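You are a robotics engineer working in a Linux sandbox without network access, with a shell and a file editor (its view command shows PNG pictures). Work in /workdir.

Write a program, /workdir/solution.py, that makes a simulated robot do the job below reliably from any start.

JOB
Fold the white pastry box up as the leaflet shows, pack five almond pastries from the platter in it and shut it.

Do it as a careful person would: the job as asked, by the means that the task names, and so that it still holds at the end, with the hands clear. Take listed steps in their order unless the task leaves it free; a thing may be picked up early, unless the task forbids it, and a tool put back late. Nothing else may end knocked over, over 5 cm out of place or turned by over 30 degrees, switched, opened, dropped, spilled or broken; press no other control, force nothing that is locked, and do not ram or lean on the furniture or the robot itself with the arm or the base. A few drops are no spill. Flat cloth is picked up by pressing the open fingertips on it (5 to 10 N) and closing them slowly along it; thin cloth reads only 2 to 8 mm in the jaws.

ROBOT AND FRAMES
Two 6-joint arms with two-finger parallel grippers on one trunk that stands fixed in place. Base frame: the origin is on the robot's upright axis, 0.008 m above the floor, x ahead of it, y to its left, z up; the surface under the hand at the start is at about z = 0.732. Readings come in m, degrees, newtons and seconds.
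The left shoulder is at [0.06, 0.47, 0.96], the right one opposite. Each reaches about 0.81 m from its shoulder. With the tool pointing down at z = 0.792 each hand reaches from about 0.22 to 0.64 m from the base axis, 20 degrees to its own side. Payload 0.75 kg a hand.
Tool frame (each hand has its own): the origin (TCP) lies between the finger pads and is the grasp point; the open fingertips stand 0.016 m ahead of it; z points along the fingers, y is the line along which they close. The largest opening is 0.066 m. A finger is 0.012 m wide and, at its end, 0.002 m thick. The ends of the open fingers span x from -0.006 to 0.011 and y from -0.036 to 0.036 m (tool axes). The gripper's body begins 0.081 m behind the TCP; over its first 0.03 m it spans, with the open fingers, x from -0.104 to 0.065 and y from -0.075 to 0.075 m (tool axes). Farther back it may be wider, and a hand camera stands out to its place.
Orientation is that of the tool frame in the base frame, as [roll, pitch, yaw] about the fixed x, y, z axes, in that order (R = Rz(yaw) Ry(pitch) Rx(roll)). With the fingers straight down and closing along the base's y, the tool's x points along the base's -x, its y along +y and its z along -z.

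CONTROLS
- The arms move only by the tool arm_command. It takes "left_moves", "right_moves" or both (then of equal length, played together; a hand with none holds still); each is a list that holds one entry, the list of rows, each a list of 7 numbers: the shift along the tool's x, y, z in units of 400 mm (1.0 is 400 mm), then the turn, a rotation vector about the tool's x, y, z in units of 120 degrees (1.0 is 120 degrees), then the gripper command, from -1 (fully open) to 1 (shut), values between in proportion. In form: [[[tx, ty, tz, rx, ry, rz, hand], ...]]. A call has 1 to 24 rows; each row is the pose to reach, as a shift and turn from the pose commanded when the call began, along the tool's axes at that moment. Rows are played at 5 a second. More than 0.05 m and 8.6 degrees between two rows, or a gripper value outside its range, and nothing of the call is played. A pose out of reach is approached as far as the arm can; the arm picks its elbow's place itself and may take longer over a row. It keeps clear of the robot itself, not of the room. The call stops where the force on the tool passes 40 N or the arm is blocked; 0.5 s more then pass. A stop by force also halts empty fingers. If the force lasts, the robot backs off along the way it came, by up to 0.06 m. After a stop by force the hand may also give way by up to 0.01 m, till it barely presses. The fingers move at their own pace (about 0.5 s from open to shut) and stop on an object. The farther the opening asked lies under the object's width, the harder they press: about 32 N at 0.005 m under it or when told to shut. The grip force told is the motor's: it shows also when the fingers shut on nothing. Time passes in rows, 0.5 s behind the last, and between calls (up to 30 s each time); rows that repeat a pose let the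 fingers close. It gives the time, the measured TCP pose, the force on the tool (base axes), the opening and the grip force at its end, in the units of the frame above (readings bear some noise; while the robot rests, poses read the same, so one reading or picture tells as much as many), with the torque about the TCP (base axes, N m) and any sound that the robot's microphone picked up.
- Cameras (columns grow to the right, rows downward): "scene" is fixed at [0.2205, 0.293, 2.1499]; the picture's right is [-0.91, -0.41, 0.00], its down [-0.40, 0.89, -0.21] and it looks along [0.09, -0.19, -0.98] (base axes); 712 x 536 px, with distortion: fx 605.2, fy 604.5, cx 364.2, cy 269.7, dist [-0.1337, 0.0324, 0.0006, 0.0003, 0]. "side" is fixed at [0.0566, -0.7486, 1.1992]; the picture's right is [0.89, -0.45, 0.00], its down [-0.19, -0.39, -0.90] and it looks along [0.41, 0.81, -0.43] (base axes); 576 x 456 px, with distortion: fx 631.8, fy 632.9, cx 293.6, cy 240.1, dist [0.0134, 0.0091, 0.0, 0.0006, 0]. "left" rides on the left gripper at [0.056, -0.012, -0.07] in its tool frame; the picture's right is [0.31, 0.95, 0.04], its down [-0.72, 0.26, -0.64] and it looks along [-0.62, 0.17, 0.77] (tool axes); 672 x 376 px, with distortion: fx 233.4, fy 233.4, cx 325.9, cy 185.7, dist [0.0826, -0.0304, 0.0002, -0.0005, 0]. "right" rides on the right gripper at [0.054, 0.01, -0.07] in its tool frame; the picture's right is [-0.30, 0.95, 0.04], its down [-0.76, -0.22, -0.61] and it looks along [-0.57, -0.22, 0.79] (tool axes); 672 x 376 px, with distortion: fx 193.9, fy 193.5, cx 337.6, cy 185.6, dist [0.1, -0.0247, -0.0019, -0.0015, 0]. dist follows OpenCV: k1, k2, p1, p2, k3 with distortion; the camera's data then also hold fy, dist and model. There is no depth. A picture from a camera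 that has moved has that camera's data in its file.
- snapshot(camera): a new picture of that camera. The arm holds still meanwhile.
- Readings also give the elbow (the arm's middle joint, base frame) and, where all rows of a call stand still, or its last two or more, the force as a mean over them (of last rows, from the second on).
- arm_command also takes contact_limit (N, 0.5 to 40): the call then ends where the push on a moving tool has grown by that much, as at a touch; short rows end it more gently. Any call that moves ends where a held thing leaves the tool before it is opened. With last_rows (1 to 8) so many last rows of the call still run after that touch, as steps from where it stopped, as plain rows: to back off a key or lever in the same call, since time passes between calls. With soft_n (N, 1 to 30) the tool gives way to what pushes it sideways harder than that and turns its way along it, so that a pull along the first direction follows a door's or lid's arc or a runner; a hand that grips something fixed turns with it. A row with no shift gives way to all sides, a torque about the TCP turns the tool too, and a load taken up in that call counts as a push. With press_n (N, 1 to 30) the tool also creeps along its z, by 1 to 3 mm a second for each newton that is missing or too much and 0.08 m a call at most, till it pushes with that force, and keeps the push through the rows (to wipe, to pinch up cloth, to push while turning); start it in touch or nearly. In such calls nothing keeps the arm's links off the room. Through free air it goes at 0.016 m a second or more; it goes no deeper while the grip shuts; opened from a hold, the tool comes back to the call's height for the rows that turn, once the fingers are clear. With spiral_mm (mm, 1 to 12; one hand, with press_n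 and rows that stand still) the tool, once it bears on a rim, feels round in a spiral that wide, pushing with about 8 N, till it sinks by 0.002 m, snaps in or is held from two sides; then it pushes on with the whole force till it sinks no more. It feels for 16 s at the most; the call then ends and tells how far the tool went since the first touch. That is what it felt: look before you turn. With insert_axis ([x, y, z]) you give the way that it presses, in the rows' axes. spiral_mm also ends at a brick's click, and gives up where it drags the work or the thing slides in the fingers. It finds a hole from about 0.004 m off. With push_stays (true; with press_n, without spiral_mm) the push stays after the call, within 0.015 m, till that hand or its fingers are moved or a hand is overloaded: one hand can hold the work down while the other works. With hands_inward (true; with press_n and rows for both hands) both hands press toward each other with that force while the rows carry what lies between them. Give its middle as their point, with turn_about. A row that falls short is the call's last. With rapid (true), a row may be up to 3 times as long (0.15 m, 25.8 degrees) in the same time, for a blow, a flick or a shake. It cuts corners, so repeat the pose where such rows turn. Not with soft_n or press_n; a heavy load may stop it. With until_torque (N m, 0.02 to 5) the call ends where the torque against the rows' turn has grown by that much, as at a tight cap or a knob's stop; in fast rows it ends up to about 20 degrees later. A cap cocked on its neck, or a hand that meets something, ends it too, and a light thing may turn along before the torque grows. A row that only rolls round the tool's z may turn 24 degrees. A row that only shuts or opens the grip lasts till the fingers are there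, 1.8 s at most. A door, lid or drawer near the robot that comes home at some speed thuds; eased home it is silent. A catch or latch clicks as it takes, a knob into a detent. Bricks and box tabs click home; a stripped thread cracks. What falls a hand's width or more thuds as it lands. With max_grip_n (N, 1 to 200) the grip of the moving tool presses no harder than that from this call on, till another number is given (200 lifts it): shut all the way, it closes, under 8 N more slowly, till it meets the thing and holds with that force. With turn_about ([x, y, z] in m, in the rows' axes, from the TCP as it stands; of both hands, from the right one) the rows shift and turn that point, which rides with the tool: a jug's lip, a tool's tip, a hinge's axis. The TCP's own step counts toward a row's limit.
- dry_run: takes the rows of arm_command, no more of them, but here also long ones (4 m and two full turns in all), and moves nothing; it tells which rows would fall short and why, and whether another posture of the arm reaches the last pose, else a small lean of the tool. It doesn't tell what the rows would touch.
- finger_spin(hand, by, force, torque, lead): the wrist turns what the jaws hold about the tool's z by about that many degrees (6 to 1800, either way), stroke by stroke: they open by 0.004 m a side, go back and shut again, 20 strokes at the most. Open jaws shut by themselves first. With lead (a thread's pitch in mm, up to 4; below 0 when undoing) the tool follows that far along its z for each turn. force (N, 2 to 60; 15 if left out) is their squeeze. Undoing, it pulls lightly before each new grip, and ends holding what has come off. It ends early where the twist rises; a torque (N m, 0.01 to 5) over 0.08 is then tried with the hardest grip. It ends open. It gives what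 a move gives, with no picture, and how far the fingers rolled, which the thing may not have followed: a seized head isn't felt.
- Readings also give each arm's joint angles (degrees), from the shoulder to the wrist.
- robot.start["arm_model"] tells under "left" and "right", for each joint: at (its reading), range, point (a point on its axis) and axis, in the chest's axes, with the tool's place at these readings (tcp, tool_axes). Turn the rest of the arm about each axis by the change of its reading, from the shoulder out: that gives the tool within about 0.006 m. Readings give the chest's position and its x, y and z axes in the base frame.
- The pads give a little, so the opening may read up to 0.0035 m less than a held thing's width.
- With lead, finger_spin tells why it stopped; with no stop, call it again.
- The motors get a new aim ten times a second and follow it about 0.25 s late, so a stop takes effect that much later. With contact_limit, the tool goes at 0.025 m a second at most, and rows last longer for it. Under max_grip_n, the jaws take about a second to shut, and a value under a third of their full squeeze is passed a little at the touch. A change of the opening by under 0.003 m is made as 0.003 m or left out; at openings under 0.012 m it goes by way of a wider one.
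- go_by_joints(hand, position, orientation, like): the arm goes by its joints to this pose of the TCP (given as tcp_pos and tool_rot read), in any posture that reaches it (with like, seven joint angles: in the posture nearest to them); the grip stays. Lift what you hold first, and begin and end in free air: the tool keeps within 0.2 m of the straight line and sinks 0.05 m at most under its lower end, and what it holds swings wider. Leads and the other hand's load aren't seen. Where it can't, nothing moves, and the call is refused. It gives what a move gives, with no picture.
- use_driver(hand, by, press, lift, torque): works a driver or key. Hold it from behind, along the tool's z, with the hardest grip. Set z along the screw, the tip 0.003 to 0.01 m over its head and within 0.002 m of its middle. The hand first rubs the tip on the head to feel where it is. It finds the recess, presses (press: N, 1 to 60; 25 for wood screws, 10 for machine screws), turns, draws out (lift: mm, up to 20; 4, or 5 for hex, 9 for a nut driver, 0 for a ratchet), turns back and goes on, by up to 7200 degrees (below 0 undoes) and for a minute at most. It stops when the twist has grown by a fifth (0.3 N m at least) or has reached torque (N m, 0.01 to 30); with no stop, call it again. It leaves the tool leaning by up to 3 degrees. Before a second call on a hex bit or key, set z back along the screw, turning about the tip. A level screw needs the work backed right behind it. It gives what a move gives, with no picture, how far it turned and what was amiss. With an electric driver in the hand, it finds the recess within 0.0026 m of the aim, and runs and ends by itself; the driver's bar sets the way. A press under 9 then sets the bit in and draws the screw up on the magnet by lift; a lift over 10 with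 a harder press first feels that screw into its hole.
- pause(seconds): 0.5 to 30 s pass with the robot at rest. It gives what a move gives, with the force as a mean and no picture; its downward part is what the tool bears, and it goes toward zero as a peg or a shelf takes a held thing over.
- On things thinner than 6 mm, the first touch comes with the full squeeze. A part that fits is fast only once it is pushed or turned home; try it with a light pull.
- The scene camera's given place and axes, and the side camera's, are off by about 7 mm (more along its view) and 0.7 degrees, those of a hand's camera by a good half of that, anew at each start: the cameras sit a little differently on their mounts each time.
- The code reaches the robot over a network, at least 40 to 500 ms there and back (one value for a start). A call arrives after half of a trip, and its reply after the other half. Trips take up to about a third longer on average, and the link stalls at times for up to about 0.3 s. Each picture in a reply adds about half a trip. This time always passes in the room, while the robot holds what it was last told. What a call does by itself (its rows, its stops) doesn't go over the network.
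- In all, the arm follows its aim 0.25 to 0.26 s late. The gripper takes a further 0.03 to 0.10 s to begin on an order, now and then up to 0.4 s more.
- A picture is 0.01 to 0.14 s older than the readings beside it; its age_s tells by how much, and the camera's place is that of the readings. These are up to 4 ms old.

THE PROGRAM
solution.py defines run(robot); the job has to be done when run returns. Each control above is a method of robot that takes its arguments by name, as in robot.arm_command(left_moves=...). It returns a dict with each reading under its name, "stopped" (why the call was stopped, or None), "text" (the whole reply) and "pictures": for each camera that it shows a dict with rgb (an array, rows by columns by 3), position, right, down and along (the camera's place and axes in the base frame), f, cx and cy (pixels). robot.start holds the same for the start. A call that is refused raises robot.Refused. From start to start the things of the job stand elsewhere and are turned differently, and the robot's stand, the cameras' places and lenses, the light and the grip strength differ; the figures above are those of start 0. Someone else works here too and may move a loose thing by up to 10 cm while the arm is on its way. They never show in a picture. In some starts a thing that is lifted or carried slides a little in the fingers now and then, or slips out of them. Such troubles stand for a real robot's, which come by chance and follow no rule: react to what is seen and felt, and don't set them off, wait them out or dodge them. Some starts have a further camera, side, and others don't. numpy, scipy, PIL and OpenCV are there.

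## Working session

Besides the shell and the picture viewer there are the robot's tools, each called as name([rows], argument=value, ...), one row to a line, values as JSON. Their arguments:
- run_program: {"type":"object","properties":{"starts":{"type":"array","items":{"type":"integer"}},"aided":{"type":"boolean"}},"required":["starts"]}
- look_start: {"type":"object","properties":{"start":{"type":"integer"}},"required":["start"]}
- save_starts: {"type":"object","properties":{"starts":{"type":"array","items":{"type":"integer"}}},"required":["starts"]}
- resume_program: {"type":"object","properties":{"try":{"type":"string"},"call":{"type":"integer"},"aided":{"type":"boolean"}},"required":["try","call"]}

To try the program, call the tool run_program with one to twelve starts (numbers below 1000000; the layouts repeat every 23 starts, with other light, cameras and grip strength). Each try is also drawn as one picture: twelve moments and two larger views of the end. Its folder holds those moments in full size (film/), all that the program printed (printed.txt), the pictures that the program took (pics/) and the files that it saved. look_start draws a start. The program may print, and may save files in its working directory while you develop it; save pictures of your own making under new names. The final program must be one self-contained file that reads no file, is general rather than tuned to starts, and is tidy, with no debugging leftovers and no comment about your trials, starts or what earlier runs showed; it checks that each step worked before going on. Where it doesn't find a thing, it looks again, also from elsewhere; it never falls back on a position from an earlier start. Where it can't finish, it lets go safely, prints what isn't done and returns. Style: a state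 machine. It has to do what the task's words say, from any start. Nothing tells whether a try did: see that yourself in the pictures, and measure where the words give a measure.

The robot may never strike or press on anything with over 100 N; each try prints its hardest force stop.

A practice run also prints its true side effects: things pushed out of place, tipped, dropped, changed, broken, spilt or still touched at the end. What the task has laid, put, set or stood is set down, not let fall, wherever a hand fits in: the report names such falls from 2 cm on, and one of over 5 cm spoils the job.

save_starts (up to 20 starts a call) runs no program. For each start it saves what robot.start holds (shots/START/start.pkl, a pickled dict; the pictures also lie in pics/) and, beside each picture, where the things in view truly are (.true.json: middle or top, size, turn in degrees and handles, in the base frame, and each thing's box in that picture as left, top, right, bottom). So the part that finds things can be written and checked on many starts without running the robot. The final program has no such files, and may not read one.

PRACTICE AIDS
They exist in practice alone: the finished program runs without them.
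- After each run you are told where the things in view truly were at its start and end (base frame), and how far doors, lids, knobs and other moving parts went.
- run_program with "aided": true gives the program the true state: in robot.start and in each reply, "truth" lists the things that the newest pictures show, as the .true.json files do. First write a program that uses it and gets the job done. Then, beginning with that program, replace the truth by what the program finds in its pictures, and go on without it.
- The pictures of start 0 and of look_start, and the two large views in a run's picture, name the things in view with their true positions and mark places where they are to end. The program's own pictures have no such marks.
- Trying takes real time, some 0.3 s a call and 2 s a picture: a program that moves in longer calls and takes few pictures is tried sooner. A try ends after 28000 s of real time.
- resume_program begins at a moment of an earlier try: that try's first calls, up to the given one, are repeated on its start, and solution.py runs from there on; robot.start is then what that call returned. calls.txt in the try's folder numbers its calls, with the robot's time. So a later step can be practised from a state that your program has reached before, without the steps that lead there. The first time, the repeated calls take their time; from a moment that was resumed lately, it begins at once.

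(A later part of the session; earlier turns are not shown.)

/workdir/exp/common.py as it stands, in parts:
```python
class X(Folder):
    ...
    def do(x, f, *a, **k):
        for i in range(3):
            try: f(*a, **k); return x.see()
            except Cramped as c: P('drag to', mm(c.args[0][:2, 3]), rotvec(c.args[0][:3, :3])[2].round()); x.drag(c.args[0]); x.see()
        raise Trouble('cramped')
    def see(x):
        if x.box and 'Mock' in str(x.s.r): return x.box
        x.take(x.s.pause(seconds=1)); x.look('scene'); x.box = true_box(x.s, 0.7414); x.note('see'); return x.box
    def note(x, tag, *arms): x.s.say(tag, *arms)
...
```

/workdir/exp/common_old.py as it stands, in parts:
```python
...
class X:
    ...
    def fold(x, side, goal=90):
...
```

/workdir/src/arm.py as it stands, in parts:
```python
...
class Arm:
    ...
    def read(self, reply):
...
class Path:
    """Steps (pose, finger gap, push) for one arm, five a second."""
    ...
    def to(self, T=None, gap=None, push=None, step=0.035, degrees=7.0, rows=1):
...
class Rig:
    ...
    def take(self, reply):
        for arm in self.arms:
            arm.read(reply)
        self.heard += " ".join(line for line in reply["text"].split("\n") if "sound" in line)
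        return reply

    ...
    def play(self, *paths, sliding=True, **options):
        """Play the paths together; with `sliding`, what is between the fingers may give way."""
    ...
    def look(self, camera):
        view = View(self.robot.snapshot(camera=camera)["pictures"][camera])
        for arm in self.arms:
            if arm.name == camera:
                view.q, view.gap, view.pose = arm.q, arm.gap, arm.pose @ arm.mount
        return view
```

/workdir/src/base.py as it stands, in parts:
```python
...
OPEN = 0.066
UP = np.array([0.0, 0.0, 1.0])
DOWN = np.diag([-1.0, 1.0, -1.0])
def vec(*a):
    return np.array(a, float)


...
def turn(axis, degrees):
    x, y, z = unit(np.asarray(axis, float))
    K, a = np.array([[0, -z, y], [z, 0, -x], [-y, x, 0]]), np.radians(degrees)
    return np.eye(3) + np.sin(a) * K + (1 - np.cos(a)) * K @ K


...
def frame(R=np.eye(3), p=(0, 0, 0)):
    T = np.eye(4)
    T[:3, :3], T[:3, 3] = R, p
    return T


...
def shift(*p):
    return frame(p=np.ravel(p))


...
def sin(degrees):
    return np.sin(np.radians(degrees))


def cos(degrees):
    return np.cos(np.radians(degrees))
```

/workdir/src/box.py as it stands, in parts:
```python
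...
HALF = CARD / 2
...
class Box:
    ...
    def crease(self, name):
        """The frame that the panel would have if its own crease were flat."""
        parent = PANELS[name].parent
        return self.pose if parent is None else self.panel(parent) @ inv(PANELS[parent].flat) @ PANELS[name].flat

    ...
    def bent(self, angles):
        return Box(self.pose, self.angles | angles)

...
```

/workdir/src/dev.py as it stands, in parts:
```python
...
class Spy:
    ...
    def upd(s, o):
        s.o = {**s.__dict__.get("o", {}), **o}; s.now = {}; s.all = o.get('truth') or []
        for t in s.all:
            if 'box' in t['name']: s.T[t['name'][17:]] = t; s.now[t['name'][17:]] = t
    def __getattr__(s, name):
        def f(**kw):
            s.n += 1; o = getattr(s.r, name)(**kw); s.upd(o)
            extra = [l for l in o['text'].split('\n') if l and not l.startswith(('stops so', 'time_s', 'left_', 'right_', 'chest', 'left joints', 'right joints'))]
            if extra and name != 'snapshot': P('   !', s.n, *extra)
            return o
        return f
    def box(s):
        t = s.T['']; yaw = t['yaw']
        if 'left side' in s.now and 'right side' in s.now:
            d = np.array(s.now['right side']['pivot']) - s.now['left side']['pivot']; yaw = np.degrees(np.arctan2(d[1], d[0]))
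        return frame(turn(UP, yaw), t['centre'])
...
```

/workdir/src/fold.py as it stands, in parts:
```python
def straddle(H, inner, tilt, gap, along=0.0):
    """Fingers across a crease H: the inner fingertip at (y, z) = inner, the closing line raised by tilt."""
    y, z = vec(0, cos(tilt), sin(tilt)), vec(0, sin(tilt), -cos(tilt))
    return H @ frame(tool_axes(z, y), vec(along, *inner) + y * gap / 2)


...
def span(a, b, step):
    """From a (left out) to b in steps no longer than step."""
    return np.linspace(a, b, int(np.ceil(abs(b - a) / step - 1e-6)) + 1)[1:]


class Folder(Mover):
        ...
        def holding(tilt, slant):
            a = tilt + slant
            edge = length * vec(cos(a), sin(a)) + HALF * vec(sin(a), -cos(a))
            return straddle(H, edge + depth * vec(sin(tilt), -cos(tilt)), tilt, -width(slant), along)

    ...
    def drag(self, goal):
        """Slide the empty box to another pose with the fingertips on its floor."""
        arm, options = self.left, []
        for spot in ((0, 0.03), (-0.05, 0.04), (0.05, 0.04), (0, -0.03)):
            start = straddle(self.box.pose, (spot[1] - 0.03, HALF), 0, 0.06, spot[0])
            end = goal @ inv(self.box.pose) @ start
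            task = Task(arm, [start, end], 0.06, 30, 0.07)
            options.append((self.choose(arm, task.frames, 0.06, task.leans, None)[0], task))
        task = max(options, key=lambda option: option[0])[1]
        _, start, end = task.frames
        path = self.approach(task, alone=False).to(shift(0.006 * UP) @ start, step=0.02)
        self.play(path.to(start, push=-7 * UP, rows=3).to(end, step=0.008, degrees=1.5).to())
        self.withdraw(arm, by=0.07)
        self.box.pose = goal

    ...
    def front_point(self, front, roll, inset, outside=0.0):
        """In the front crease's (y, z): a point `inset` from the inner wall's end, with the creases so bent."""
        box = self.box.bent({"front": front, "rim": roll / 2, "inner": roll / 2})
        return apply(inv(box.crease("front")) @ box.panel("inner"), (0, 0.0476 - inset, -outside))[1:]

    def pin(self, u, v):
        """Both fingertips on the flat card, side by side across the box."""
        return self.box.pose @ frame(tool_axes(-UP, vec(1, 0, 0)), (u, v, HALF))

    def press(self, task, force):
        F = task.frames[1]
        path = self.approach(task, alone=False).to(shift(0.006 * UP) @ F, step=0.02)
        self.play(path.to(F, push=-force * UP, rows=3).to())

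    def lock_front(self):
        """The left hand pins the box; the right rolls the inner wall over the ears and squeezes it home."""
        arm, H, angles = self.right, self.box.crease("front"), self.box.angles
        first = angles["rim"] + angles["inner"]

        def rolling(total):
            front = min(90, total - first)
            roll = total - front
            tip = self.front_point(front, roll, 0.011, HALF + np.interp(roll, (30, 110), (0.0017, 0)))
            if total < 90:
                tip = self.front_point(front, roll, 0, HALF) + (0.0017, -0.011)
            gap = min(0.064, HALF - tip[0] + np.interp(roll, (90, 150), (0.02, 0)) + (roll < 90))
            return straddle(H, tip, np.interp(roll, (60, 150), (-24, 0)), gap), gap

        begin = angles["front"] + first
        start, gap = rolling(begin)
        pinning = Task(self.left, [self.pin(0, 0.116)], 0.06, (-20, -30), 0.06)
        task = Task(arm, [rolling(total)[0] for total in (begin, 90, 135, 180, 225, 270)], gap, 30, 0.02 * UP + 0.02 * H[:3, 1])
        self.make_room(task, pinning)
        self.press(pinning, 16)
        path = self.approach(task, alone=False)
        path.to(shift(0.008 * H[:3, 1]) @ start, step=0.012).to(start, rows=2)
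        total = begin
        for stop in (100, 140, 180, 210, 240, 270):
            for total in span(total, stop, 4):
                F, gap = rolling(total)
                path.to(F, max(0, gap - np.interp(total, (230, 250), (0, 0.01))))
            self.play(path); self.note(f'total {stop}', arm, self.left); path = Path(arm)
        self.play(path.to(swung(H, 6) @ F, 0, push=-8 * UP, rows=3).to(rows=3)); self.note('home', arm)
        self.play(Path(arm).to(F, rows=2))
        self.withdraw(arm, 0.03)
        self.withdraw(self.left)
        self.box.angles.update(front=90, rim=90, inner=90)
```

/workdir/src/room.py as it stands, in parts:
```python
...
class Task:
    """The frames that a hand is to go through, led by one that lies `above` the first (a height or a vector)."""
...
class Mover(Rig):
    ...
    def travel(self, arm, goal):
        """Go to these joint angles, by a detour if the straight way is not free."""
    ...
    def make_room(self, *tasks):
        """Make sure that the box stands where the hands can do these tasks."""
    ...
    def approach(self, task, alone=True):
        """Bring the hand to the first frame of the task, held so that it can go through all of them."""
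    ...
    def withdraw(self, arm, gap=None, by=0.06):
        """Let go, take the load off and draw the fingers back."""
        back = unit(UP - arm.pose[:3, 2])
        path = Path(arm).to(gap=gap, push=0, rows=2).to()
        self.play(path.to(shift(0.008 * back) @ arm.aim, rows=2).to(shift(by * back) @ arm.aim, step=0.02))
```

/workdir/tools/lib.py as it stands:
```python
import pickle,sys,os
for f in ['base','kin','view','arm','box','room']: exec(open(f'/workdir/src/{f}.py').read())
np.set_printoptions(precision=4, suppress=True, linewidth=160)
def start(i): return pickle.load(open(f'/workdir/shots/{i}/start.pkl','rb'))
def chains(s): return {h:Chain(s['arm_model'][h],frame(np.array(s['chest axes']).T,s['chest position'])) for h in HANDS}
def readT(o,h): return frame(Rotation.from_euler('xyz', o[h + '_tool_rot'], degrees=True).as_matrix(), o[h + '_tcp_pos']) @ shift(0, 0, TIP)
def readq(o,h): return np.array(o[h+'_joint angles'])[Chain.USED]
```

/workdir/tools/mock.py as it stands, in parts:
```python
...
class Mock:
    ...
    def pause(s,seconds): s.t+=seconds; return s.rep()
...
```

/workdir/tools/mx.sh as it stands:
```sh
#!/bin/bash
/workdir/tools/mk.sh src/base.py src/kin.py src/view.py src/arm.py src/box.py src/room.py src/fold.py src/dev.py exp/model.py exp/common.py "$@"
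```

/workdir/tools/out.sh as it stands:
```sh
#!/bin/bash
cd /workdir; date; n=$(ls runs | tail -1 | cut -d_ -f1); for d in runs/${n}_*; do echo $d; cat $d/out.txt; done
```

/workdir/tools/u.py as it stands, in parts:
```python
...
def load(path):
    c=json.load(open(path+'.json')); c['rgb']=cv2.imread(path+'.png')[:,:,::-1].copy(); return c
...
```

```bash
cd /workdir
python3 - <<'E'
s=open('src/fold.py').read()
i=s.index('    def lock_front(self):')
old=open('exp/old_front.txt').read()
s=s[:i]+old[:old.index('    def lock_front')]+'''    def lock_front(self):
        """The left hand pins the box; the right rolls the inner wall over the ears and squeezes it home."""
        arm, H, angles = self.right, self.box.crease("front"), self.box.angles
        first = angles["rim"] + angles["inner"]

        def rolling(roll):
            front = np.interp(roll, (first, first + 26, 125, 180), (angles["front"], 68, 72, 90))
            tilt = np.interp(roll, (60, 130, 180), (-24, -12, 5))
            tip = self.front_point(front, roll, 0.010, HALF + np.interp(roll, (60, 120), (0.0017, 0)))
            top = 0.0492 * vec(cos(front), sin(front))
            gap = (top - tip) @ vec(cos(tilt), sin(tilt)) + np.interp(roll, (60, 125, 150, 165), (0.03, 0.002, -0.009, -0.012))
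            gap, force = np.clip(gap, 0, 0.064), np.interp(roll, (first, first + 30, 130, 160), (0, 11, 11, 6))
            squeeze = np.interp(roll, (125, 150, 180), (0, 0.008, 0.01))
            return straddle(H, tip, tilt, gap + squeeze), gap, -force * H[:3, :3] @ vec(0, cos(front), sin(front))

        start, gap, _ = rolling(first)
        pinning = Task(self.left, [self.pin(0, 0.116)], 0.06, (-20, -30), 0.06)
        task = Task(arm, [rolling(roll)[0] for roll in (first, 60, 100, 140, 180)], gap, 30, 0.02 * UP + 0.02 * H[:3, 1])
        self.make_room(task, pinning)
        self.press(pinning, 14)
        path = self.approach(task, alone=False)
        path.to(shift(0.008 * H[:3, 1]) @ start, step=0.012).to(start, rows=2)
        roll = first
        for stop in (60, 85, 110, 135, 160, 180):
            for roll in span(roll, stop, 3):
                path.to(*rolling(roll))
            self.play(path); self.note(f'roll {stop}', arm); path = Path(arm)
        self.play(path.to(push=-12 * UP, rows=3).to(rows=3)); self.note('home', arm)
        self.look('side')
        self.withdraw(arm, 0.03)
        self.withdraw(self.left)
        self.box.angles.update(front=90, rim=90, inner=90)
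'''
s=s.replace("self.play(path.to(start, push=-7 * UP, rows=3).to(end, step=0.008, degrees=1.5).to())","self.play(path.to(start, push=-10 * UP, rows=3).to(end, step=0.008, degrees=1.5).to())")
open('src/fold.py','w').write(s)
E
cat > exp/e5.py <<'E'
def main(x):
    x.drag(frame(turn(UP,8),(.38,.10,.7414))); x.see()
    x.do(x.lock_front); x.look('side')
E
tools/mx.sh exp/e5.py; A='{"side":73,"ear":70,"front":48,"inner":32}' B=.417,.261 python3 tools/mock.py; cat /tmp/mock/out.txt
```

```text
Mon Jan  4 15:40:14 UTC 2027
mock ok 19 calls 49 s
  4 see B411,200,741 0/0 i=73 lbe=70 lfe=70 ls=73 rfe=70
 12 roll 60 r-21,-215,66 e-6,2,-5 F0,0,10 g64/10  
 13 roll 85 r-24,-200,55 e-7,1,-6 F0,0,10 g61/10  
 14 roll 110 r-25,-189,41 e-6,1,-6 F0,0,10 g50/10  
 15 roll 135 r-25,-182,26 e-5,0,-5 F0,0,10 g33/10  
 16 roll 160 r-21,-182,17 e-2,1,-1 F0,0,10 g13/10  
 17 roll 180 r-20,-187,11 e-1,0,-1 F0,0,10 g0/10  
 18 home r-22,-192,2 e-4,-4,-10 F0,0,10 g0/10  
```

resume_program(try="032_start2", call=162, aided=true)

```text
start 2: the program ran to its end; ended at 461 s after 19 calls; force stops 1, the hardest at 40 N; side effects: pillow box inner is still touched; pillow box back is still touched; picture: runs/034_start2/film.png
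truly, at the start (base frame, m): white pastry box middle [0.411, 0.2, 0.741], turned 0.0 degrees; almond pastry middle [0.442, -0.242, 0.756], turned -24.0 degrees; white pastry box inside top [0.411, 0.201, 0.743], turned 0.0 degrees; almond pastry middle [0.414, -0.311, 0.756], turned 137.0 degrees; almond pastry middle [0.486, -0.195, 0.756], turned -28.0 degrees; almond pastry middle [0.548, -0.107, 0.756], turned -23.0 degrees; almond pastry middle [0.532, -0.158, 0.756], turned 157.0 degrees; white pastry box left front ear middle [0.274, 0.083, 0.741], turned to -0.0 degrees (shut 90.0, open 0.0); white pastry box front wall middle [0.41, 0.083, 0.741], turned to -0.0 degrees (shut 90.0, open 0.0); white pastry box wall top middle [0.41, 0.055, 0.741], turned to -0.0 degrees (shut 90.0, open 0.0); white pastry box left side middle [0.275, 0.201, 0.741], turned to 0.0 degrees (shut 90.0, open 0.0); white pastry box inner wall middle [0.41, 0.028, 0.741], turned to -0.0 degrees (shut 90.0, open 0.0); platter middle [0.49, -0.202, 0.745], turned 145.0 degrees; white pastry box left back ear middle [0.276, 0.316, 0.741], turned to 0.0 degrees (shut 90.0, open 0.0); white pastry box back wall middle [0.412, 0.316, 0.741], turned to -0.0 degrees (shut 90.0, open 0.0); white pastry box right front ear middle [0.546, 0.081, 0.741], turned to -0.0 degrees (shut 90.0, open 0.0)
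truly, at the end (base frame, m): white pastry box middle [0.399, 0.123, 0.741], turned 5.0 degrees; almond pastry middle [0.442, -0.242, 0.756], turned -24.0 degrees; white pastry box inside top [0.399, 0.125, 0.743], turned 5.0 degrees; almond pastry middle [0.414, -0.311, 0.756], turned 137.0 degrees; almond pastry middle [0.486, -0.195, 0.756], turned -28.0 degrees; almond pastry middle [0.548, -0.107, 0.756], turned -23.0 degrees; almond pastry middle [0.532, -0.158, 0.756], turned 157.0 degrees; white pastry box back wall middle [0.39, 0.239, 0.741], turned to -0.0 degrees (shut 90.0, open 0.0); white pastry box wall top middle [0.406, 0.039, 0.793], turned to 17.9 degrees (shut 90.0, open 0.0); white pastry box inner wall middle [0.404, 0.064, 0.8], turned to 55.0 degrees (shut 90.0, open 0.0); white pastry box front wall middle [0.407, 0.035, 0.766], turned to 97.4 degrees (shut 90.0, open 0.0); white pastry box left front ear middle [0.311, 0.042, 0.772], turned to 120.3 degrees (shut 90.0, open 0.0); white pastry box left back ear middle [0.297, 0.214, 0.772], turned to 67.2 degrees (shut 90.0, open 0.0); white pastry box right back ear middle [0.485, 0.229, 0.772], turned to 67.9 degrees (shut 90.0, open 0.0); white pastry box lid middle [0.381, 0.349, 0.741], turned to 0.0 degrees (shut 90.0, open 0.0); white pastry box right front ear middle [0.5, 0.057, 0.772], turned to 120.1 degrees (shut 90.0, open 0.0)
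truly, parts that move: white pastry box left front ear turns from 90 (shut) to 0 (open) degrees: -0 at the start, -0 to 120.4 on the way, 120.3 at the end; white pastry box front wall turns from 90 (shut) to 0 (open) degrees: -0 at the start, -0 to 97.4 on the way, 97.4 at the end; white pastry box wall top turns from 90 (shut) to 0 (open) degrees: -0 at the start, -0 to 17.9 on the way, 17.9 at the end; white pastry box left side turns from 90 (shut) to 0 (open) degrees: 0 at the start, 0 to 76.8 on the way, 71.3 at the end; white pastry box inner wall turns from 90 (shut) to 0 (open) degrees: -0 at the start, -0 to 58.3 on the way, 55 at the end; white pastry box left back ear turns from 90 (shut) to 0 (open) degrees: 0 at the start, 0 to 67.5 on the way, 67.2 at the end; white pastry box back wall turns from 90 (shut) to 0 (open) degrees: -0 at the start, -0 to 0.7 on the way, -0 at the end; white pastry box right front ear turns from 90 (shut) to 0 (open) degrees: -0 at the start, -0 to 120.1 on the way, 120.1 at the end
```

```bash
cd /workdir && tools/out.sh
```

```text
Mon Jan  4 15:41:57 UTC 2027
runs/034_start2
  6 see B416,260,741 6/0 fw=48 iw=32 lbe=67 lfe=72 ls=71 rbe=68 rfe=72 rs=72 wt=2
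 12 see B398,122,741 4/0 fw=47
 16 roll 60 r-5,-122,62 e-5,-4,-9 F-7,-12,4 g62/0  fw=78 iw=37 lfe=85 rfe=85 wt=3
 17 roll 85 r-5,-103,56 e-5,-1,-5 F-8,-11,8 g60/0  fw=93 iw=46 lfe=100 rfe=100 wt=7
 18 roll 110 r-6,-89,54 e-4,1,7 F-13,-23,20 g49/0 B398,122,741 5/0 fw=97 iw=54 lfe=116 rfe=118 wt=16
   ! 19 stopped in row 9 (right hand): the force on the tool passed its limit at 40 N (the readings are from after the stop); the commanded pose is now the measured one
^^^^^^^
  File "solution.py", line 958, in do
    try: f(*a, **k); return x.see()
         ~^^^^^^^^^
  File "solution.py", line 883, in lock_front
    self.play(path); self.note(f'roll {stop}', arm); path = Path(arm)
    ~~~~~~~~~^^^^^^
  File "solution.py", line 358, in play
    raise Trouble(str(reply["stopped"]))
<run_path>.Trouble: stopped in row 9 (right hand): the force on the tool passed its limit at 40 N (the readings are from after the stop); the commanded pose is now the measured one
```

```bash
cd /workdir && python3 - <<'E'
s=open('src/fold.py').read()
a=s.index('        way = [holding(*angles) for angles in np.linspace((front, roll), (62, 90), 24)]'); b=s.index('    def lock_front')
s=s[:a]+'''        way = [holding(*angles) for angles in np.linspace((front, roll), (20, 130), 30)]
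        start, gap = way[0]
        path = self.approach(Task(arm, [F for F, _ in way[::3] + way[-1:]], min(OPEN, gap + 0.024), 20))
        path.to(start, step=0.015).to(gap=gap, rows=3)
        for k, (F, gap) in enumerate(way[1:]):
            path.to(F, max(0, gap - 0.008), push=-min(16, k) * UP)
        self.play(path); self.note('creased', arm)
        self.take(self.robot.pause(seconds=10)); self.look('side')
        path = Path(arm)
        for angles in np.linspace((20, 130), (40, 75), 10):
            path.to(holding(*angles)[0], push=-16 * UP * (angles[1] - 75) / 55)
        self.play(path)
        self.withdraw(arm, 0.025, by=0.055)
        self.box.angles.update(front=40, rim=10, inner=60)

'''+s[b:]
s=s.replace("np.interp(roll, (first, first + 26, 125, 180), (angles[\"front\"], 68, 72, 90))","np.interp(roll, (first, 100, 125, 180), (angles[\"front\"], 66, 72, 90))")
s=s.replace("np.interp(roll, (first, first + 30, 130, 160), (0, 11, 11, 6))","np.interp(roll, (95, 120, 135, 160), (0, 11, 11, 6))")
s=s.replace("for roll in (first, 60, 100, 140, 180)], gap","for roll in (first, 100, 140, 180)], gap").replace("for stop in (60, 85, 110, 135, 160, 180)","for stop in (95, 110, 125, 140, 160, 180)")
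s=s.replace('''box = self.box.bent({"front": front, "rim": roll / 2, "inner": roll / 2})''','''inner = min(90, 0.8 * roll)
        box = self.box.bent({"front": front, "rim": roll - inner, "inner": inner})''')
open('src/fold.py','w').write(s)
E
cat > exp/e5.py <<'E'
def main(x):
    x.travel(x.R,x.R.angles(frame(DOWN,(.35,-.3,.92))))
    x.do(x.crease_front)
    x.drag(frame(turn(UP,8),(.38,.08,.7414))); x.see()
    x.do(x.lock_front); x.look('side')
E
tools/mx.sh exp/e5.py; A='{"side":73,"ear":70,"front":48}' B=.417,.261 python3 tools/mock.py; cat /tmp/mock/out.txt
```

```text
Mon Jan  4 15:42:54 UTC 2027
mock ok 26 calls 76 s
  4 see B411,200,741 0/0 i=73 lbe=70 lfe=70 ls=73 rfe=70
  8 creased l-27,-63,14 e-9,7,-15 F0,0,10 g0/10  
 20 roll 95 r-14,-222,66 e3,4,6 F0,0,10 g53/10  
 21 roll 110 r-21,-211,49 e-3,3,0 F0,0,10 g47/10  
 22 roll 125 r-25,-206,34 e-6,1,-6 F0,0,10 g39/10  
 23 roll 140 r-24,-203,25 e-4,0,-5 F0,0,10 g28/10  
 24 roll 160 r-20,-202,18 e-1,1,-1 F0,0,10 g12/10  
 25 roll 180 r-19,-207,12 e0,0,-1 F0,0,10 g0/10  
 26 home r-22,-212,3 e-3,-4,-9 F0,0,10 g0/10  
```

resume_program(try="032_start2", call=152, aided=true)

```text
start 2: the program ran to its end; ended at 461 s after 30 calls; force stops 1, the hardest at 40 N; side effects: pillow box roll is still touched; pillow box inner is still touched; pillow box back is still touched; picture: runs/035_start2/film.png
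truly, at the start (base frame, m): white pastry box middle [0.411, 0.2, 0.741], turned 0.0 degrees; almond pastry middle [0.442, -0.242, 0.756], turned -24.0 degrees; white pastry box inside top [0.411, 0.201, 0.743], turned 0.0 degrees; almond pastry middle [0.414, -0.311, 0.756], turned 137.0 degrees; almond pastry middle [0.486, -0.195, 0.756], turned -28.0 degrees; almond pastry middle [0.548, -0.107, 0.756], turned -23.0 degrees; almond pastry middle [0.532, -0.158, 0.756], turned 157.0 degrees; white pastry box left front ear middle [0.274, 0.083, 0.741], turned to -0.0 degrees (shut 90.0, open 0.0); white pastry box front wall middle [0.41, 0.083, 0.741], turned to -0.0 degrees (shut 90.0, open 0.0); white pastry box wall top middle [0.41, 0.055, 0.741], turned to -0.0 degrees (shut 90.0, open 0.0); white pastry box left side middle [0.275, 0.201, 0.741], turned to 0.0 degrees (shut 90.0, open 0.0); white pastry box inner wall middle [0.41, 0.028, 0.741], turned to -0.0 degrees (shut 90.0, open 0.0); platter middle [0.49, -0.202, 0.745], turned 145.0 degrees; white pastry box left back ear middle [0.276, 0.316, 0.741], turned to 0.0 degrees (shut 90.0, open 0.0); white pastry box back wall middle [0.412, 0.316, 0.741], turned to -0.0 degrees (shut 90.0, open 0.0); white pastry box right front ear middle [0.546, 0.081, 0.741], turned to -0.0 degrees (shut 90.0, open 0.0)
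truly, at the end (base frame, m): white pastry box middle [0.39, 0.119, 0.741], turned 0.0 degrees; almond pastry middle [0.442, -0.242, 0.756], turned -24.0 degrees; white pastry box inside top [0.39, 0.12, 0.743], turned 0.0 degrees; almond pastry middle [0.414, -0.311, 0.756], turned 137.0 degrees; almond pastry middle [0.486, -0.195, 0.756], turned -28.0 degrees; almond pastry middle [0.548, -0.107, 0.756], turned -23.0 degrees; almond pastry middle [0.532, -0.158, 0.756], turned 157.0 degrees; white pastry box back wall middle [0.389, 0.235, 0.741], turned to -0.0 degrees (shut 90.0, open 0.0); white pastry box inner wall middle [0.39, 0.054, 0.794], turned to 91.5 degrees (shut 90.0, open 0.0); white pastry box wall top middle [0.39, 0.029, 0.794], turned to 4.1 degrees (shut 90.0, open 0.0); white pastry box front wall middle [0.39, 0.028, 0.766], turned to 92.4 degrees (shut 90.0, open 0.0); white pastry box left back ear middle [0.299, 0.217, 0.769], turned to 67.2 degrees (shut 90.0, open 0.0); white pastry box left front ear middle [0.3, 0.046, 0.769], turned to 123.1 degrees (shut 90.0, open 0.0); white pastry box right back ear middle [0.478, 0.218, 0.769], turned to 67.9 degrees (shut 90.0, open 0.0); white pastry box right front ear middle [0.477, 0.04, 0.769], turned to 108.2 degrees (shut 90.0, open 0.0); white pastry box lid middle [0.388, 0.346, 0.741], turned to 0.0 degrees (shut 90.0, open 0.0)
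truly, parts that move: white pastry box left front ear turns from 90 (shut) to 0 (open) degrees: -0 at the start, -0 to 129.9 on the way, 123.1 at the end; white pastry box front wall turns from 90 (shut) to 0 (open) degrees: -0 at the start, -0 to 92.4 on the way, 92.4 at the end; white pastry box wall top turns from 90 (shut) to 0 (open) degrees: -0 at the start, -0 to 14.5 on the way, 4.1 at the end; white pastry box left side turns from 90 (shut) to 0 (open) degrees: 0 at the start, 0 to 76.8 on the way, 73.4 at the end; white pastry box inner wall turns from 90 (shut) to 0 (open) degrees: -0 at the start, -0 to 123.3 on the way, 91.5 at the end; white pastry box left back ear turns from 90 (shut) to 0 (open) degrees: 0 at the start, 0 to 67.5 on the way, 67.2 at the end; white pastry box back wall turns from 90 (shut) to 0 (open) degrees: -0 at the start, -0 to 1.1 on the way, -0 at the end; white pastry box right front ear turns from 90 (shut) to 0 (open) degrees: -0 at the start, -0 to 124.5 on the way, 108.2 at the end
```

```bash
cd /workdir && tools/out.sh
```

```text
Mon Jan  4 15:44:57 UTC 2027
runs/035_start2
  6 see B417,261,741 6/0 fw=48 lbe=68 lfe=76 ls=77 rfe=73 rs=73
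 10 creased l-25,-141,18 e-8,6,-11 F-1,1,16 g2/20 B408,276,741 5/0 fw=14 iw=123 ls=73 rfe=77 wt=8
 16 see B412,268,741 7/0 fw=33 iw=74 lfe=68 rbe=68 rfe=68 wt=1
 22 see B389,119,741 0/0 
 26 roll 95 r2,-111,59 e1,-1,0 F-7,-12,3 g53/0 B389,118,741 0/0 fw=58 iw=92 lfe=78 rfe=77 wt=3
 27 roll 110 r2,-91,57 e1,3,8 F-5,-10,11 g49/1  fw=74 lfe=102 rfe=98
 28 roll 125 r1,-79,55 e1,8,16 F-4,-7,15 g40/3  fw=82 lfe=114 rfe=110
 29 roll 140 r1,-73,53 e1,10,23 F-8,-13,23 g30/6  fw=91 lfe=130 rfe=124
   ! 30 stopped in row 7 (right hand): the force on the tool passed its limit at 40 N (the readings are from after the stop); the commanded pose is now the measured one
^^^^^^^
  File "solution.py", line 959, in do
    try: f(*a, **k); return x.see()
         ~^^^^^^^^^
  File "solution.py", line 884, in lock_front
    self.play(path); self.note(f'roll {stop}', arm); path = Path(arm)
    ~~~~~~~~~^^^^^^
  File "solution.py", line 358, in play
    raise Trouble(str(reply["stopped"]))
<run_path>.Trouble: stopped in row 7 (right hand): the force on the tool passed its limit at 40 N (the readings are from after the stop); the commanded pose is now the measured one
```

```bash
cd /workdir && ls runs/035_start2/film runs/035_start2/pics; python3 -c "
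from PIL import Image
a=Image.open('runs/035_start2/film.png');print(a.size)
w,h=a.size
a.crop((0,h-500,w,h)).save('/tmp/v.png')"
```

```text
runs/035_start2/film:
00_382s.png
01_383s.png
02_383s.png
03_389s.png
04_389s.png
05_415s.png
06_415s.png
07_424s.png
08_424s.png
09_440s.png
10_440s.png
11_461s.png

runs/035_start2/pics:
192_scene.json
192_scene.png
193_left.json
193_left.png
194_right.json
194_right.png
198_scene.json
198_scene.png
205_side.json
205_side.png
209_scene.json
209_scene.png
215_scene.json
215_scene.png
(1280, 1000)
```

View /tmp/v.png

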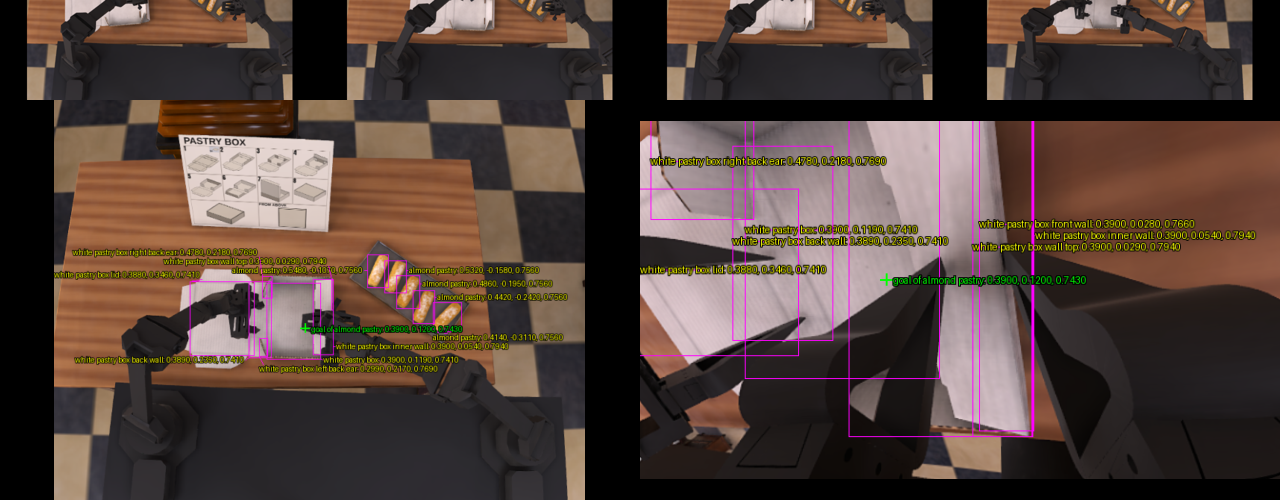

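```bash
cd /workdir
python3 -c "
import json
d=json.load(open('shots/2/pics/000_scene.true.json'))
d=d if isinstance(d,list) else d['things']
for t in d:
    if 'ear' in t['name'] or t['name'].endswith('box') or 'almond' in t['name']: print(t)
print(len(d))" | cut -c1-420 | head -8
```

```text
{'name': 'white pastry box', 'centre': [0.411, 0.2, 0.741], 'size': [0.223, 0.183, 0.003], 'yaw': 0.0, 'tilt': 0, 'foot_top_z': [0.74, 0.743], 'box': [247, 233, 338, 337]}
{'name': 'almond pastry', 'centre': [0.442, -0.242, 0.756], 'size': [0.1, 0.035, 0.023], 'yaw': -24.0, 'tilt': 0, 'foot_top_z': [0.744, 0.767], 'box': [481, 256, 510, 299]}
{'name': 'almond pastry', 'centre': [0.414, -0.311, 0.756], 'size': [0.1, 0.035, 0.023], 'yaw': 137.0, 'tilt': 0, 'foot_top_z': [0.744, 0.767], 'box': [508, 282, 544, 310]}
{'name': 'almond pastry', 'centre': [0.486, -0.195, 0.756], 'size': [0.1, 0.035, 0.023], 'yaw': -28.0, 'tilt': 0, 'foot_top_z': [0.744, 0.767], 'box': [459, 235, 490, 279]}
{'name': 'almond pastry', 'centre': [0.548, -0.107, 0.756], 'size': [0.1, 0.035, 0.023], 'yaw': -23.0, 'tilt': 0, 'foot_top_z': [0.744, 0.767], 'box': [420, 207, 448, 251]}
{'name': 'almond pastry', 'centre': [0.532, -0.158, 0.756], 'size': [0.1, 0.035, 0.023], 'yaw': 157.0, 'tilt': 0, 'foot_top_z': [0.744, 0.767], 'box': [443, 215, 472, 258]}
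{'name': 'white pastry box left front ear', 'centre': [0.274, 0.083, 0.741], 'handles': [[0.284, 0.06, 0.741]], 'moves': 'turns', 'axis': [-1.0, 0.01, 0.0], 'pivot': [0.273, 0.112, 0.741], 'now': -0.0, 'shut_open': [90.0, 0.0], 'box': [330, 338, 359, 359]}
{'name': 'white pastry box left back ear', 'centre': [0.276, 0.316, 0.741], 'handles': [[0.286, 0.337, 0.741]], 'moves': 'turns', 'axis': [1.0, -0.01, 0.0], 'pivot': [0.275, 0.289, 0.741], 'now': 0.0, 'shut_open': [90.0, 0.0], 'box': [221, 333, 249, 354]}
```

```bash
cd /workdir && python3 - <<'E'
s=open('src/fold.py').read()
i=s.index('    def lock_front(self):')
s=s[:i]+'''    def lock_front(self):
        """The left hand pins the box; the right stands the front up, rolls the inner wall over and squeezes it home."""
        arm, H, angles = self.right, self.box.crease("front"), self.box.angles
        upright, lean, height = 86, -38, 0.045

        def standing(front, gap=OPEN):
            return straddle(H, height * vec(cos(front), sin(front)) + (HALF, 0), lean, -gap)

        def rolling(roll):
            tip = self.front_point(upright, roll, 0.009, HALF)
            across = height * vec(cos(upright), sin(upright)) + (HALF, 0) - tip
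            tilt = np.clip(np.degrees(np.arctan2(across[1], across[0])), lean, np.interp(roll, (140, 180), (0, 4)))
            gap = across[0] / cos(tilt)
            squeeze = np.interp(roll, (115, 150), (0, 0.012))
            return straddle(H, tip, tilt, gap), max(0, gap - squeeze), -np.interp(roll, (85, 110), (0, 7)) * UP

        start = standing(angles["front"])
        before = shift(0.018 * H[:3, 1]) @ start
        pinning = Task(self.left, [self.pin(0, 0.116)], 0.06, (-20, -30), 0.06)
        task = Task(arm, [before, start, standing(upright), *(rolling(roll)[0] for roll in (100, 140, 184))], OPEN, 30, 0.04)
        self.make_room(task, pinning)
        self.press(pinning, 14)
        path = self.approach(task, alone=False).to(before, step=0.012).to(start, step=0.008)
        for front in span(angles["front"], upright, 5):
            path.to(standing(front))
        self.play(path.to(standing(upright, 0.05), 0.05, rows=3).to()); self.note('stood', arm)
        roll, path = 72, Path(arm)
        for stop in (90, 105, 120, 140, 160, 184):
            for roll in span(roll, stop, 4):
                path.to(*rolling(roll))
            self.play(path); self.note(f'roll {stop}', arm); path = Path(arm)
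        self.play(path.to(push=-12 * UP, rows=3).to(rows=3)); self.note('home', arm)
        self.withdraw(arm, 0.04)
        self.withdraw(self.left)
        self.box.angles.update(front=90, rim=90, inner=90)
'''
s=s.replace("inner = min(90, 0.8 * roll)","inner = np.interp(roll, (0, 145, 180), (0, 135, 90))")
open('src/fold.py','w').write(s)
s=open('src/dev.py').read()
s=s.replace("""s.now[t['name'][17:]] = t
""","""s.now[t['name'][17:]] = t
        for k, t in list(s.now.items()):
            side = k.split(' ')[0] + ' side'
            if k.endswith('ear') and side not in s.now and '' in s.T:
                a = np.array(t['axis']); a = a * np.sign(a[2] + 1e-9); y = s.T['']['yaw']
                if a[2] > .1: s.T[side] = dict(now=float(np.degrees(np.arctan2(a[2], (a[0] * cos(y) + a[1] * sin(y)) * (1 if 'right' in k else -1)))))
""")
open('src/dev.py','w').write(s)
E
cat > exp/e5.py <<'E'
def main(x):
    x.do(x.lock_front); x.travel(x.L,x.L.angles(frame(DOWN,(.25,.6,1.0)))); x.look('side')
E
tools/mx.sh exp/e5.py; A='{"side":73,"ear":70,"front":33,"inner":74}' B=.389,.119 python3 tools/mock.py; cat /tmp/mock/out.txt
```

```text
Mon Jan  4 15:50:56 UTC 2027
mock ok 18 calls 39 s
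  4 see B411,200,741 0/0 i=73 lbe=70 lfe=70 ls=73 rfe=70
  9 stood r-15,-153,88 e6,4,28 F0,0,10 g50/10  
 10 roll 90 r-20,-154,58 e1,3,5 F0,0,10 g43/10  
 11 roll 105 r-22,-157,47 e0,0,-1 F0,0,10 g40/10  
 12 roll 120 r-23,-160,36 e-1,-2,-4 F0,0,10 g35/10  
 13 roll 140 r-19,-161,41 e3,2,12 F0,0,10 g21/10  
 14 roll 160 r-23,-167,18 e-1,-1,-3 F0,0,10 g11/10  
 15 roll 184 r-19,-170,23 e2,3,12 F0,0,10 g0/10  
 16 home r-22,-174,11 e-1,-2,0 F0,0,10 g0/10  
```

resume_program(try="035_start2", call=174, aided=true)

```text
start 2: the program ran to its end; ended at 486 s after 24 calls; force stops 0; side effects: pillow box inner is still touched; picture: runs/036_start2/film.png
truly, at the start (base frame, m): white pastry box middle [0.411, 0.2, 0.741], turned 0.0 degrees; almond pastry middle [0.442, -0.242, 0.756], turned -24.0 degrees; white pastry box inside top [0.411, 0.201, 0.743], turned 0.0 degrees; almond pastry middle [0.414, -0.311, 0.756], turned 137.0 degrees; almond pastry middle [0.486, -0.195, 0.756], turned -28.0 degrees; almond pastry middle [0.548, -0.107, 0.756], turned -23.0 degrees; almond pastry middle [0.532, -0.158, 0.756], turned 157.0 degrees; white pastry box left front ear middle [0.274, 0.083, 0.741], turned to -0.0 degrees (shut 90.0, open 0.0); white pastry box front wall middle [0.41, 0.083, 0.741], turned to -0.0 degrees (shut 90.0, open 0.0); white pastry box wall top middle [0.41, 0.055, 0.741], turned to -0.0 degrees (shut 90.0, open 0.0); white pastry box left side middle [0.275, 0.201, 0.741], turned to 0.0 degrees (shut 90.0, open 0.0); white pastry box inner wall middle [0.41, 0.028, 0.741], turned to -0.0 degrees (shut 90.0, open 0.0); platter middle [0.49, -0.202, 0.745], turned 145.0 degrees; white pastry box left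 back ear middle [0.276, 0.316, 0.741], turned to 0.0 degrees (shut 90.0, open 0.0); white pastry box back wall middle [0.412, 0.316, 0.741], turned to -0.0 degrees (shut 90.0, open 0.0); white pastry box right front ear middle [0.546, 0.081, 0.741], turned to -0.0 degrees (shut 90.0, open 0.0)
truly, at the end (base frame, m): white pastry box middle [0.39, 0.122, 0.741], turned 0.0 degrees; almond pastry middle [0.442, -0.242, 0.756], turned -24.0 degrees; white pastry box inside top [0.39, 0.124, 0.743], turned 0.0 degrees; almond pastry middle [0.414, -0.311, 0.756], turned 137.0 degrees; almond pastry middle [0.486, -0.195, 0.756], turned -28.0 degrees; almond pastry middle [0.548, -0.107, 0.756], turned -23.0 degrees; almond pastry middle [0.532, -0.158, 0.756], turned 157.0 degrees; white pastry box inner wall middle [0.39, 0.006, 0.811], turned to 47.8 degrees (shut 90.0, open 0.0); white pastry box wall top middle [0.39, 0.002, 0.785], turned to 0.1 degrees (shut 90.0, open 0.0); white pastry box front wall middle [0.39, 0.017, 0.762], turned to 57.0 degrees (shut 90.0, open 0.0); white pastry box left front ear middle [0.297, 0.026, 0.774], turned to 75.3 degrees (shut 90.0, open 0.0); white pastry box right front ear middle [0.483, 0.028, 0.774], turned to 76.1 degrees (shut 90.0, open 0.0); white pastry box left side middle [0.27, 0.122, 0.765], turned to 69.8 degrees (shut 90.0, open 0.0); white pastry box right side middle [0.509, 0.123, 0.765], turned to 71.3 degrees (shut 90.0, open 0.0); white pastry box left back ear middle [0.293, 0.221, 0.773], turned to 67.2 degrees (shut 90.0, open 0.0); white pastry box right back ear middle [0.484, 0.221, 0.773], turned to 67.9 degrees (shut 90.0, open 0.0)
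truly, parts that move: white pastry box left front ear turns from 90 (shut) to 0 (open) degrees: -0 at the start, -0 to 90 on the way, 75.3 at the end; white pastry box front wall turns from 90 (shut) to 0 (open) degrees: -0 at the start, -0 to 90.5 on the way, 57 at the end; white pastry box wall top turns from 90 (shut) to 0 (open) degrees: -0 at the start, -5.6 to 14.5 on the way, 0.1 at the end; white pastry box left side turns from 90 (shut) to 0 (open) degrees: 0 at the start, 0 to 76.8 on the way, 69.8 at the end; white pastry box inner wall turns from 90 (shut) to 0 (open) degrees: -0 at the start, -0 to 123.3 on the way, 47.8 at the end; white pastry box left back ear turns from 90 (shut) to 0 (open) degrees: 0 at the start, 0 to 67.5 on the way, 67.2 at the end; white pastry box back wall turns from 90 (shut) to 0 (open) degrees: -0 at the start, -0 to 8.6 on the way, -0 at the end; white pastry box right front ear turns from 90 (shut) to 0 (open) degrees: -0 at the start, -0 to 90 on the way, 76.1 at the end
```

```bash
cd /workdir && tools/out.sh
```

```text
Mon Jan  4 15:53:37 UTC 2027
runs/036_start2
  6 see B389,119,741 0/0 fw=32 iw=73 lbe=67 ls=73 rbe=68 rfe=67 rs=72
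 11 stood r4,-80,46 e3,-3,-2 F10,8,-6 g50/1 B389,119,754 0/8 bw=8 fw=49 lfe=71 ls=70 rfe=72
 12 roll 90 r2,-82,34 e2,-4,-4 F-9,-15,2 g42/1 B389,120,755 0/9 fw=50
 13 roll 105 r2,-85,26 e1,-8,-11 F-10,-20,2 g40/1 B389,119,752 0/7 fw=60 lfe=77 rfe=77
 14 roll 120 r1,-88,20 e1,-10,-13 F-9,-19,3 g37/1 B389,119,749 0/4 bw=4 fw=66 lfe=80 rfe=80
   ! 15 stopped in row 5 (right hand): the held thing left the tool; the commanded pose is now the measured one
 15 roll 140 r2,-90,16 e1,-9,-14 F4,5,2 g20/3 B389,119,741 0/0 bw=-0 fw=78 iw=53 lfe=85 rfe=85
 16 roll 160 r2,-89,22 e1,-3,3 F4,3,4 g12/9 B389,119,742 0/0 fw=85 iw=35 lfe=87 rfe=88 wt=-2
 17 roll 184 r2,-89,26 e2,3,14 F9,16,8 g2/23 B390,119,741 0/0 fw=90 iw=19 lfe=90 rfe=90 wt=-6
 18 home r2,-89,26 e2,3,14 F-4,-6,6 g2/23  
 22 see B390,122,741 0/0 fw=57 iw=48 lfe=75 rfe=76 wt=0
```

```bash
cd /workdir && sed -i 's/Task(self.left, \[self.pin(0, 0.116)\], 0.06, (-20, -30), 0.06)/Task(self.left, [self.pin(0, 0.045)], 0.04, (-35,), 0.06)/; s/self.press(pinning, 14)/self.press(pinning, 18)/' src/fold.py && tools/mx.sh exp/e5.py; A='{"side":73,"ear":70,"front":33,"inner":74}' B=.389,.119 python3 tools/mock.py; cat /tmp/mock/out.txt | tail -4
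```

```text
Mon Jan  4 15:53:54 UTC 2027
mock ok 18 calls 39 s
 13 roll 140 r-19,-161,41 e3,2,12 F0,0,10 g21/10  
 14 roll 160 r-23,-167,18 e-1,-1,-3 F0,0,10 g11/10  
 15 roll 184 r-19,-170,23 e2,3,12 F0,0,10 g0/10  
 16 home r-22,-174,11 e-1,-2,0 F0,0,10 g0/10  
```

resume_program(try="035_start2", call=174, aided=true)

```text
start 2: the program ran to its end; ended at 484 s after 24 calls; force stops 0; side effects: pillow box inner is still touched; picture: runs/037_start2/film.png
truly, at the start (base frame, m): white pastry box middle [0.411, 0.2, 0.741], turned 0.0 degrees; almond pastry middle [0.442, -0.242, 0.756], turned -24.0 degrees; white pastry box inside top [0.411, 0.201, 0.743], turned 0.0 degrees; almond pastry middle [0.414, -0.311, 0.756], turned 137.0 degrees; almond pastry middle [0.486, -0.195, 0.756], turned -28.0 degrees; almond pastry middle [0.548, -0.107, 0.756], turned -23.0 degrees; almond pastry middle [0.532, -0.158, 0.756], turned 157.0 degrees; white pastry box left front ear middle [0.274, 0.083, 0.741], turned to -0.0 degrees (shut 90.0, open 0.0); white pastry box front wall middle [0.41, 0.083, 0.741], turned to -0.0 degrees (shut 90.0, open 0.0); white pastry box wall top middle [0.41, 0.055, 0.741], turned to -0.0 degrees (shut 90.0, open 0.0); white pastry box left side middle [0.275, 0.201, 0.741], turned to 0.0 degrees (shut 90.0, open 0.0); white pastry box inner wall middle [0.41, 0.028, 0.741], turned to -0.0 degrees (shut 90.0, open 0.0); platter middle [0.49, -0.202, 0.745], turned 145.0 degrees; white pastry box left back ear middle [0.276, 0.316, 0.741], turned to 0.0 degrees (shut 90.0, open 0.0); white pastry box back wall middle [0.412, 0.316, 0.741], turned to -0.0 degrees (shut 90.0, open 0.0); white pastry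 box right front ear middle [0.546, 0.081, 0.741], turned to -0.0 degrees (shut 90.0, open 0.0)
truly, at the end (base frame, m): white pastry box middle [0.39, 0.119, 0.741], turned 0.0 degrees; almond pastry middle [0.442, -0.242, 0.756], turned -24.0 degrees; white pastry box inside top [0.39, 0.121, 0.743], turned 0.0 degrees; almond pastry middle [0.414, -0.311, 0.756], turned 137.0 degrees; almond pastry middle [0.486, -0.195, 0.756], turned -28.0 degrees; almond pastry middle [0.548, -0.107, 0.756], turned -23.0 degrees; almond pastry middle [0.532, -0.158, 0.756], turned 157.0 degrees; white pastry box inner wall middle [0.391, 0.003, 0.804], turned to 70.0 degrees (shut 90.0, open 0.0); white pastry box wall top middle [0.391, -0.007, 0.781], turned to 1.3 degrees (shut 90.0, open 0.0); white pastry box front wall middle [0.39, 0.011, 0.76], turned to 49.1 degrees (shut 90.0, open 0.0); white pastry box left front ear middle [0.298, 0.022, 0.773], turned to 72.9 degrees (shut 90.0, open 0.0); white pastry box right front ear middle [0.481, 0.023, 0.773], turned to 74.3 degrees (shut 90.0, open 0.0); white pastry box left side middle [0.271, 0.118, 0.765], turned to 72.6 degrees (shut 90.0, open 0.0); white pastry box right side middle [0.508, 0.12, 0.765], turned to 74.5 degrees (shut 90.0, open 0.0); white pastry box left back ear middle [0.295, 0.217, 0.772], turned to 67.2 degrees (shut 90.0, open 0.0); white pastry box right back ear middle [0.483, 0.218, 0.772], turned to 67.9 degrees (shut 90.0, open 0.0)
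truly, parts that move: white pastry box left front ear turns from 90 (shut) to 0 (open) degrees: -0 at the start, -0 to 97.7 on the way, 72.9 at the end; white pastry box front wall turns from 90 (shut) to 0 (open) degrees: -0 at the start, -0 to 82.3 on the way, 49.1 at the end; white pastry box wall top turns from 90 (shut) to 0 (open) degrees: -0 at the start, -4.7 to 1.9 on the way, 1.3 at the end; white pastry box left side turns from 90 (shut) to 0 (open) degrees: 0 at the start, 0 to 73.6 on the way, 72.6 at the end; white pastry box inner wall turns from 90 (shut) to 0 (open) degrees: -0 at the start, -0 to 88.6 on the way, 70 at the end; white pastry box left back ear turns from 90 (shut) to 0 (open) degrees: 0 at the start, 0 to 67.2 on the way, 67.2 at the end; white pastry box back wall turns from 90 (shut) to 0 (open) degrees: -0 at the start, -0 to -0 on the way, -0 at the end; white pastry box right front ear turns from 90 (shut) to 0 (open) degrees: -0 at the start, -0 to 94.7 on the way, 74.3 at the end
```

```bash
cd /workdir && tools/out.sh
```

```text
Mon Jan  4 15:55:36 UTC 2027
runs/037_start2
  6 see B389,119,741 0/0 fw=32 iw=73 lbe=67 ls=73 rbe=68 rfe=67 rs=72
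 11 stood r3,-79,61 e2,-2,1 F7,6,-1 g51/7  fw=79 iw=75 lfe=85 ls=70 rfe=86
 12 roll 90 r3,-75,58 e2,1,5 F-6,-11,6 g48/21  fw=81 iw=88 lfe=95 rfe=92 wt=-5
 13 roll 105 r3,-74,53 e2,3,5 F-6,-9,7 g48/19  iw=86 lfe=98 rfe=95 wt=-0
 14 roll 120 r3,-79,48 e2,-1,7 F-10,-18,14 g45/20  fw=78 lfe=93 ls=72 rfe=90 wt=2
 15 roll 140 r3,-78,47 e2,4,18 F8,15,15 g45/20  
 16 roll 160 r3,-81,35 e2,5,15 F-6,-12,8 g43/13  fw=77 iw=89 lfe=91 rfe=88 rs=74
 17 roll 184 r3,-93,18 e2,-1,7 F4,3,6 g28/4  fw=72 iw=71 lfe=84 rfe=84 wt=-0
 18 home r3,-97,17 e2,-5,5 F-10,-21,14 g15/23  fw=76 iw=52 wt=-2
 22 see B390,119,741 0/0 fw=50 iw=70 lfe=73 rfe=75 wt=1
```

```bash
cd /workdir && python3 - <<'E'
s=open('src/fold.py').read()
i=s.index('    def lock_front(self):')
s=s[:i]+'''    def lock_front(self):
        """The left hand pins the box; the right stands the front up, rolls the inner wall over and squeezes it home."""
        arm, H, angles = self.right, self.box.crease("front"), self.box.angles

        def rolling(front, total):
            tip = self.front_point(front, total - front, 0.010, HALF)
            across = 0.048 * vec(cos(front), sin(front)) + (HALF, 0) - tip
            tilt = np.clip(np.degrees(np.arctan2(across[1], across[0])), -40, np.interp(total, (230, 270), (0, 4)))
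            gap = across[0] / cos(tilt) if total > 150 else 0.044
            squeeze = np.interp(total, (205, 240), (0, 0.012))
            return straddle(H, tip, tilt, gap), max(0, gap - squeeze), -np.interp(total, (170, 195), (0, 7)) * UP

        rest = vec(angles["front"], angles["front"] + angles["rim"] + angles["inner"])
        stages = [rest, vec(60, 150), vec(89, 150), vec(89, 175), vec(89, 195), vec(89, 215), vec(89, 235), vec(89, 255), vec(89, 273)]
        frames = [rolling(*stage)[0] for stage in stages]
        before = shift(0.018 * H[:3, 1]) @ frames[0]
        pinning = Task(self.left, [self.pin(0, 0.045)], 0.04, (-35,), 0.06)
        task = Task(arm, [before, *frames], 0.044, 30, 0.03)
        self.make_room(task, pinning)
        self.press(pinning, 18)
        path = self.approach(task, alone=False).to(before, step=0.012).to(frames[0], step=0.008)
        for a, b in zip(stages, stages[1:]):
            for t in span(0, 1, 4 / np.abs(b - a).max()):
                path.to(*rolling(*(a + t * (b - a))))
            self.play(path); self.note(f'roll {b}', arm); path = Path(arm)
        self.play(path.to(push=-12 * UP, rows=3).to(rows=3)); self.note('home', arm)
        self.withdraw(arm, 0.04)
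        self.withdraw(self.left)
        self.box.angles.update(front=90, rim=90, inner=90)
'''
open('src/fold.py','w').write(s)
E
tools/mx.sh exp/e5.py; A='{"side":73,"ear":70,"front":33,"inner":74}' B=.389,.119 python3 tools/mock.py; cat /tmp/mock/out.txt | tail -3
```

```text
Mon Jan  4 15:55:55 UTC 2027
mock ok 18 calls 40 s
 14 roll [ 89. 255.] r-23,-167,15 e-1,-1,-3 F0,0,10 g6/10  
 15 roll [ 89. 273.] r-20,-168,24 e2,3,12 F0,0,10 g0/10  
 16 home r-23,-173,12 e-1,-1,0 F0,0,10 g0/10  
```

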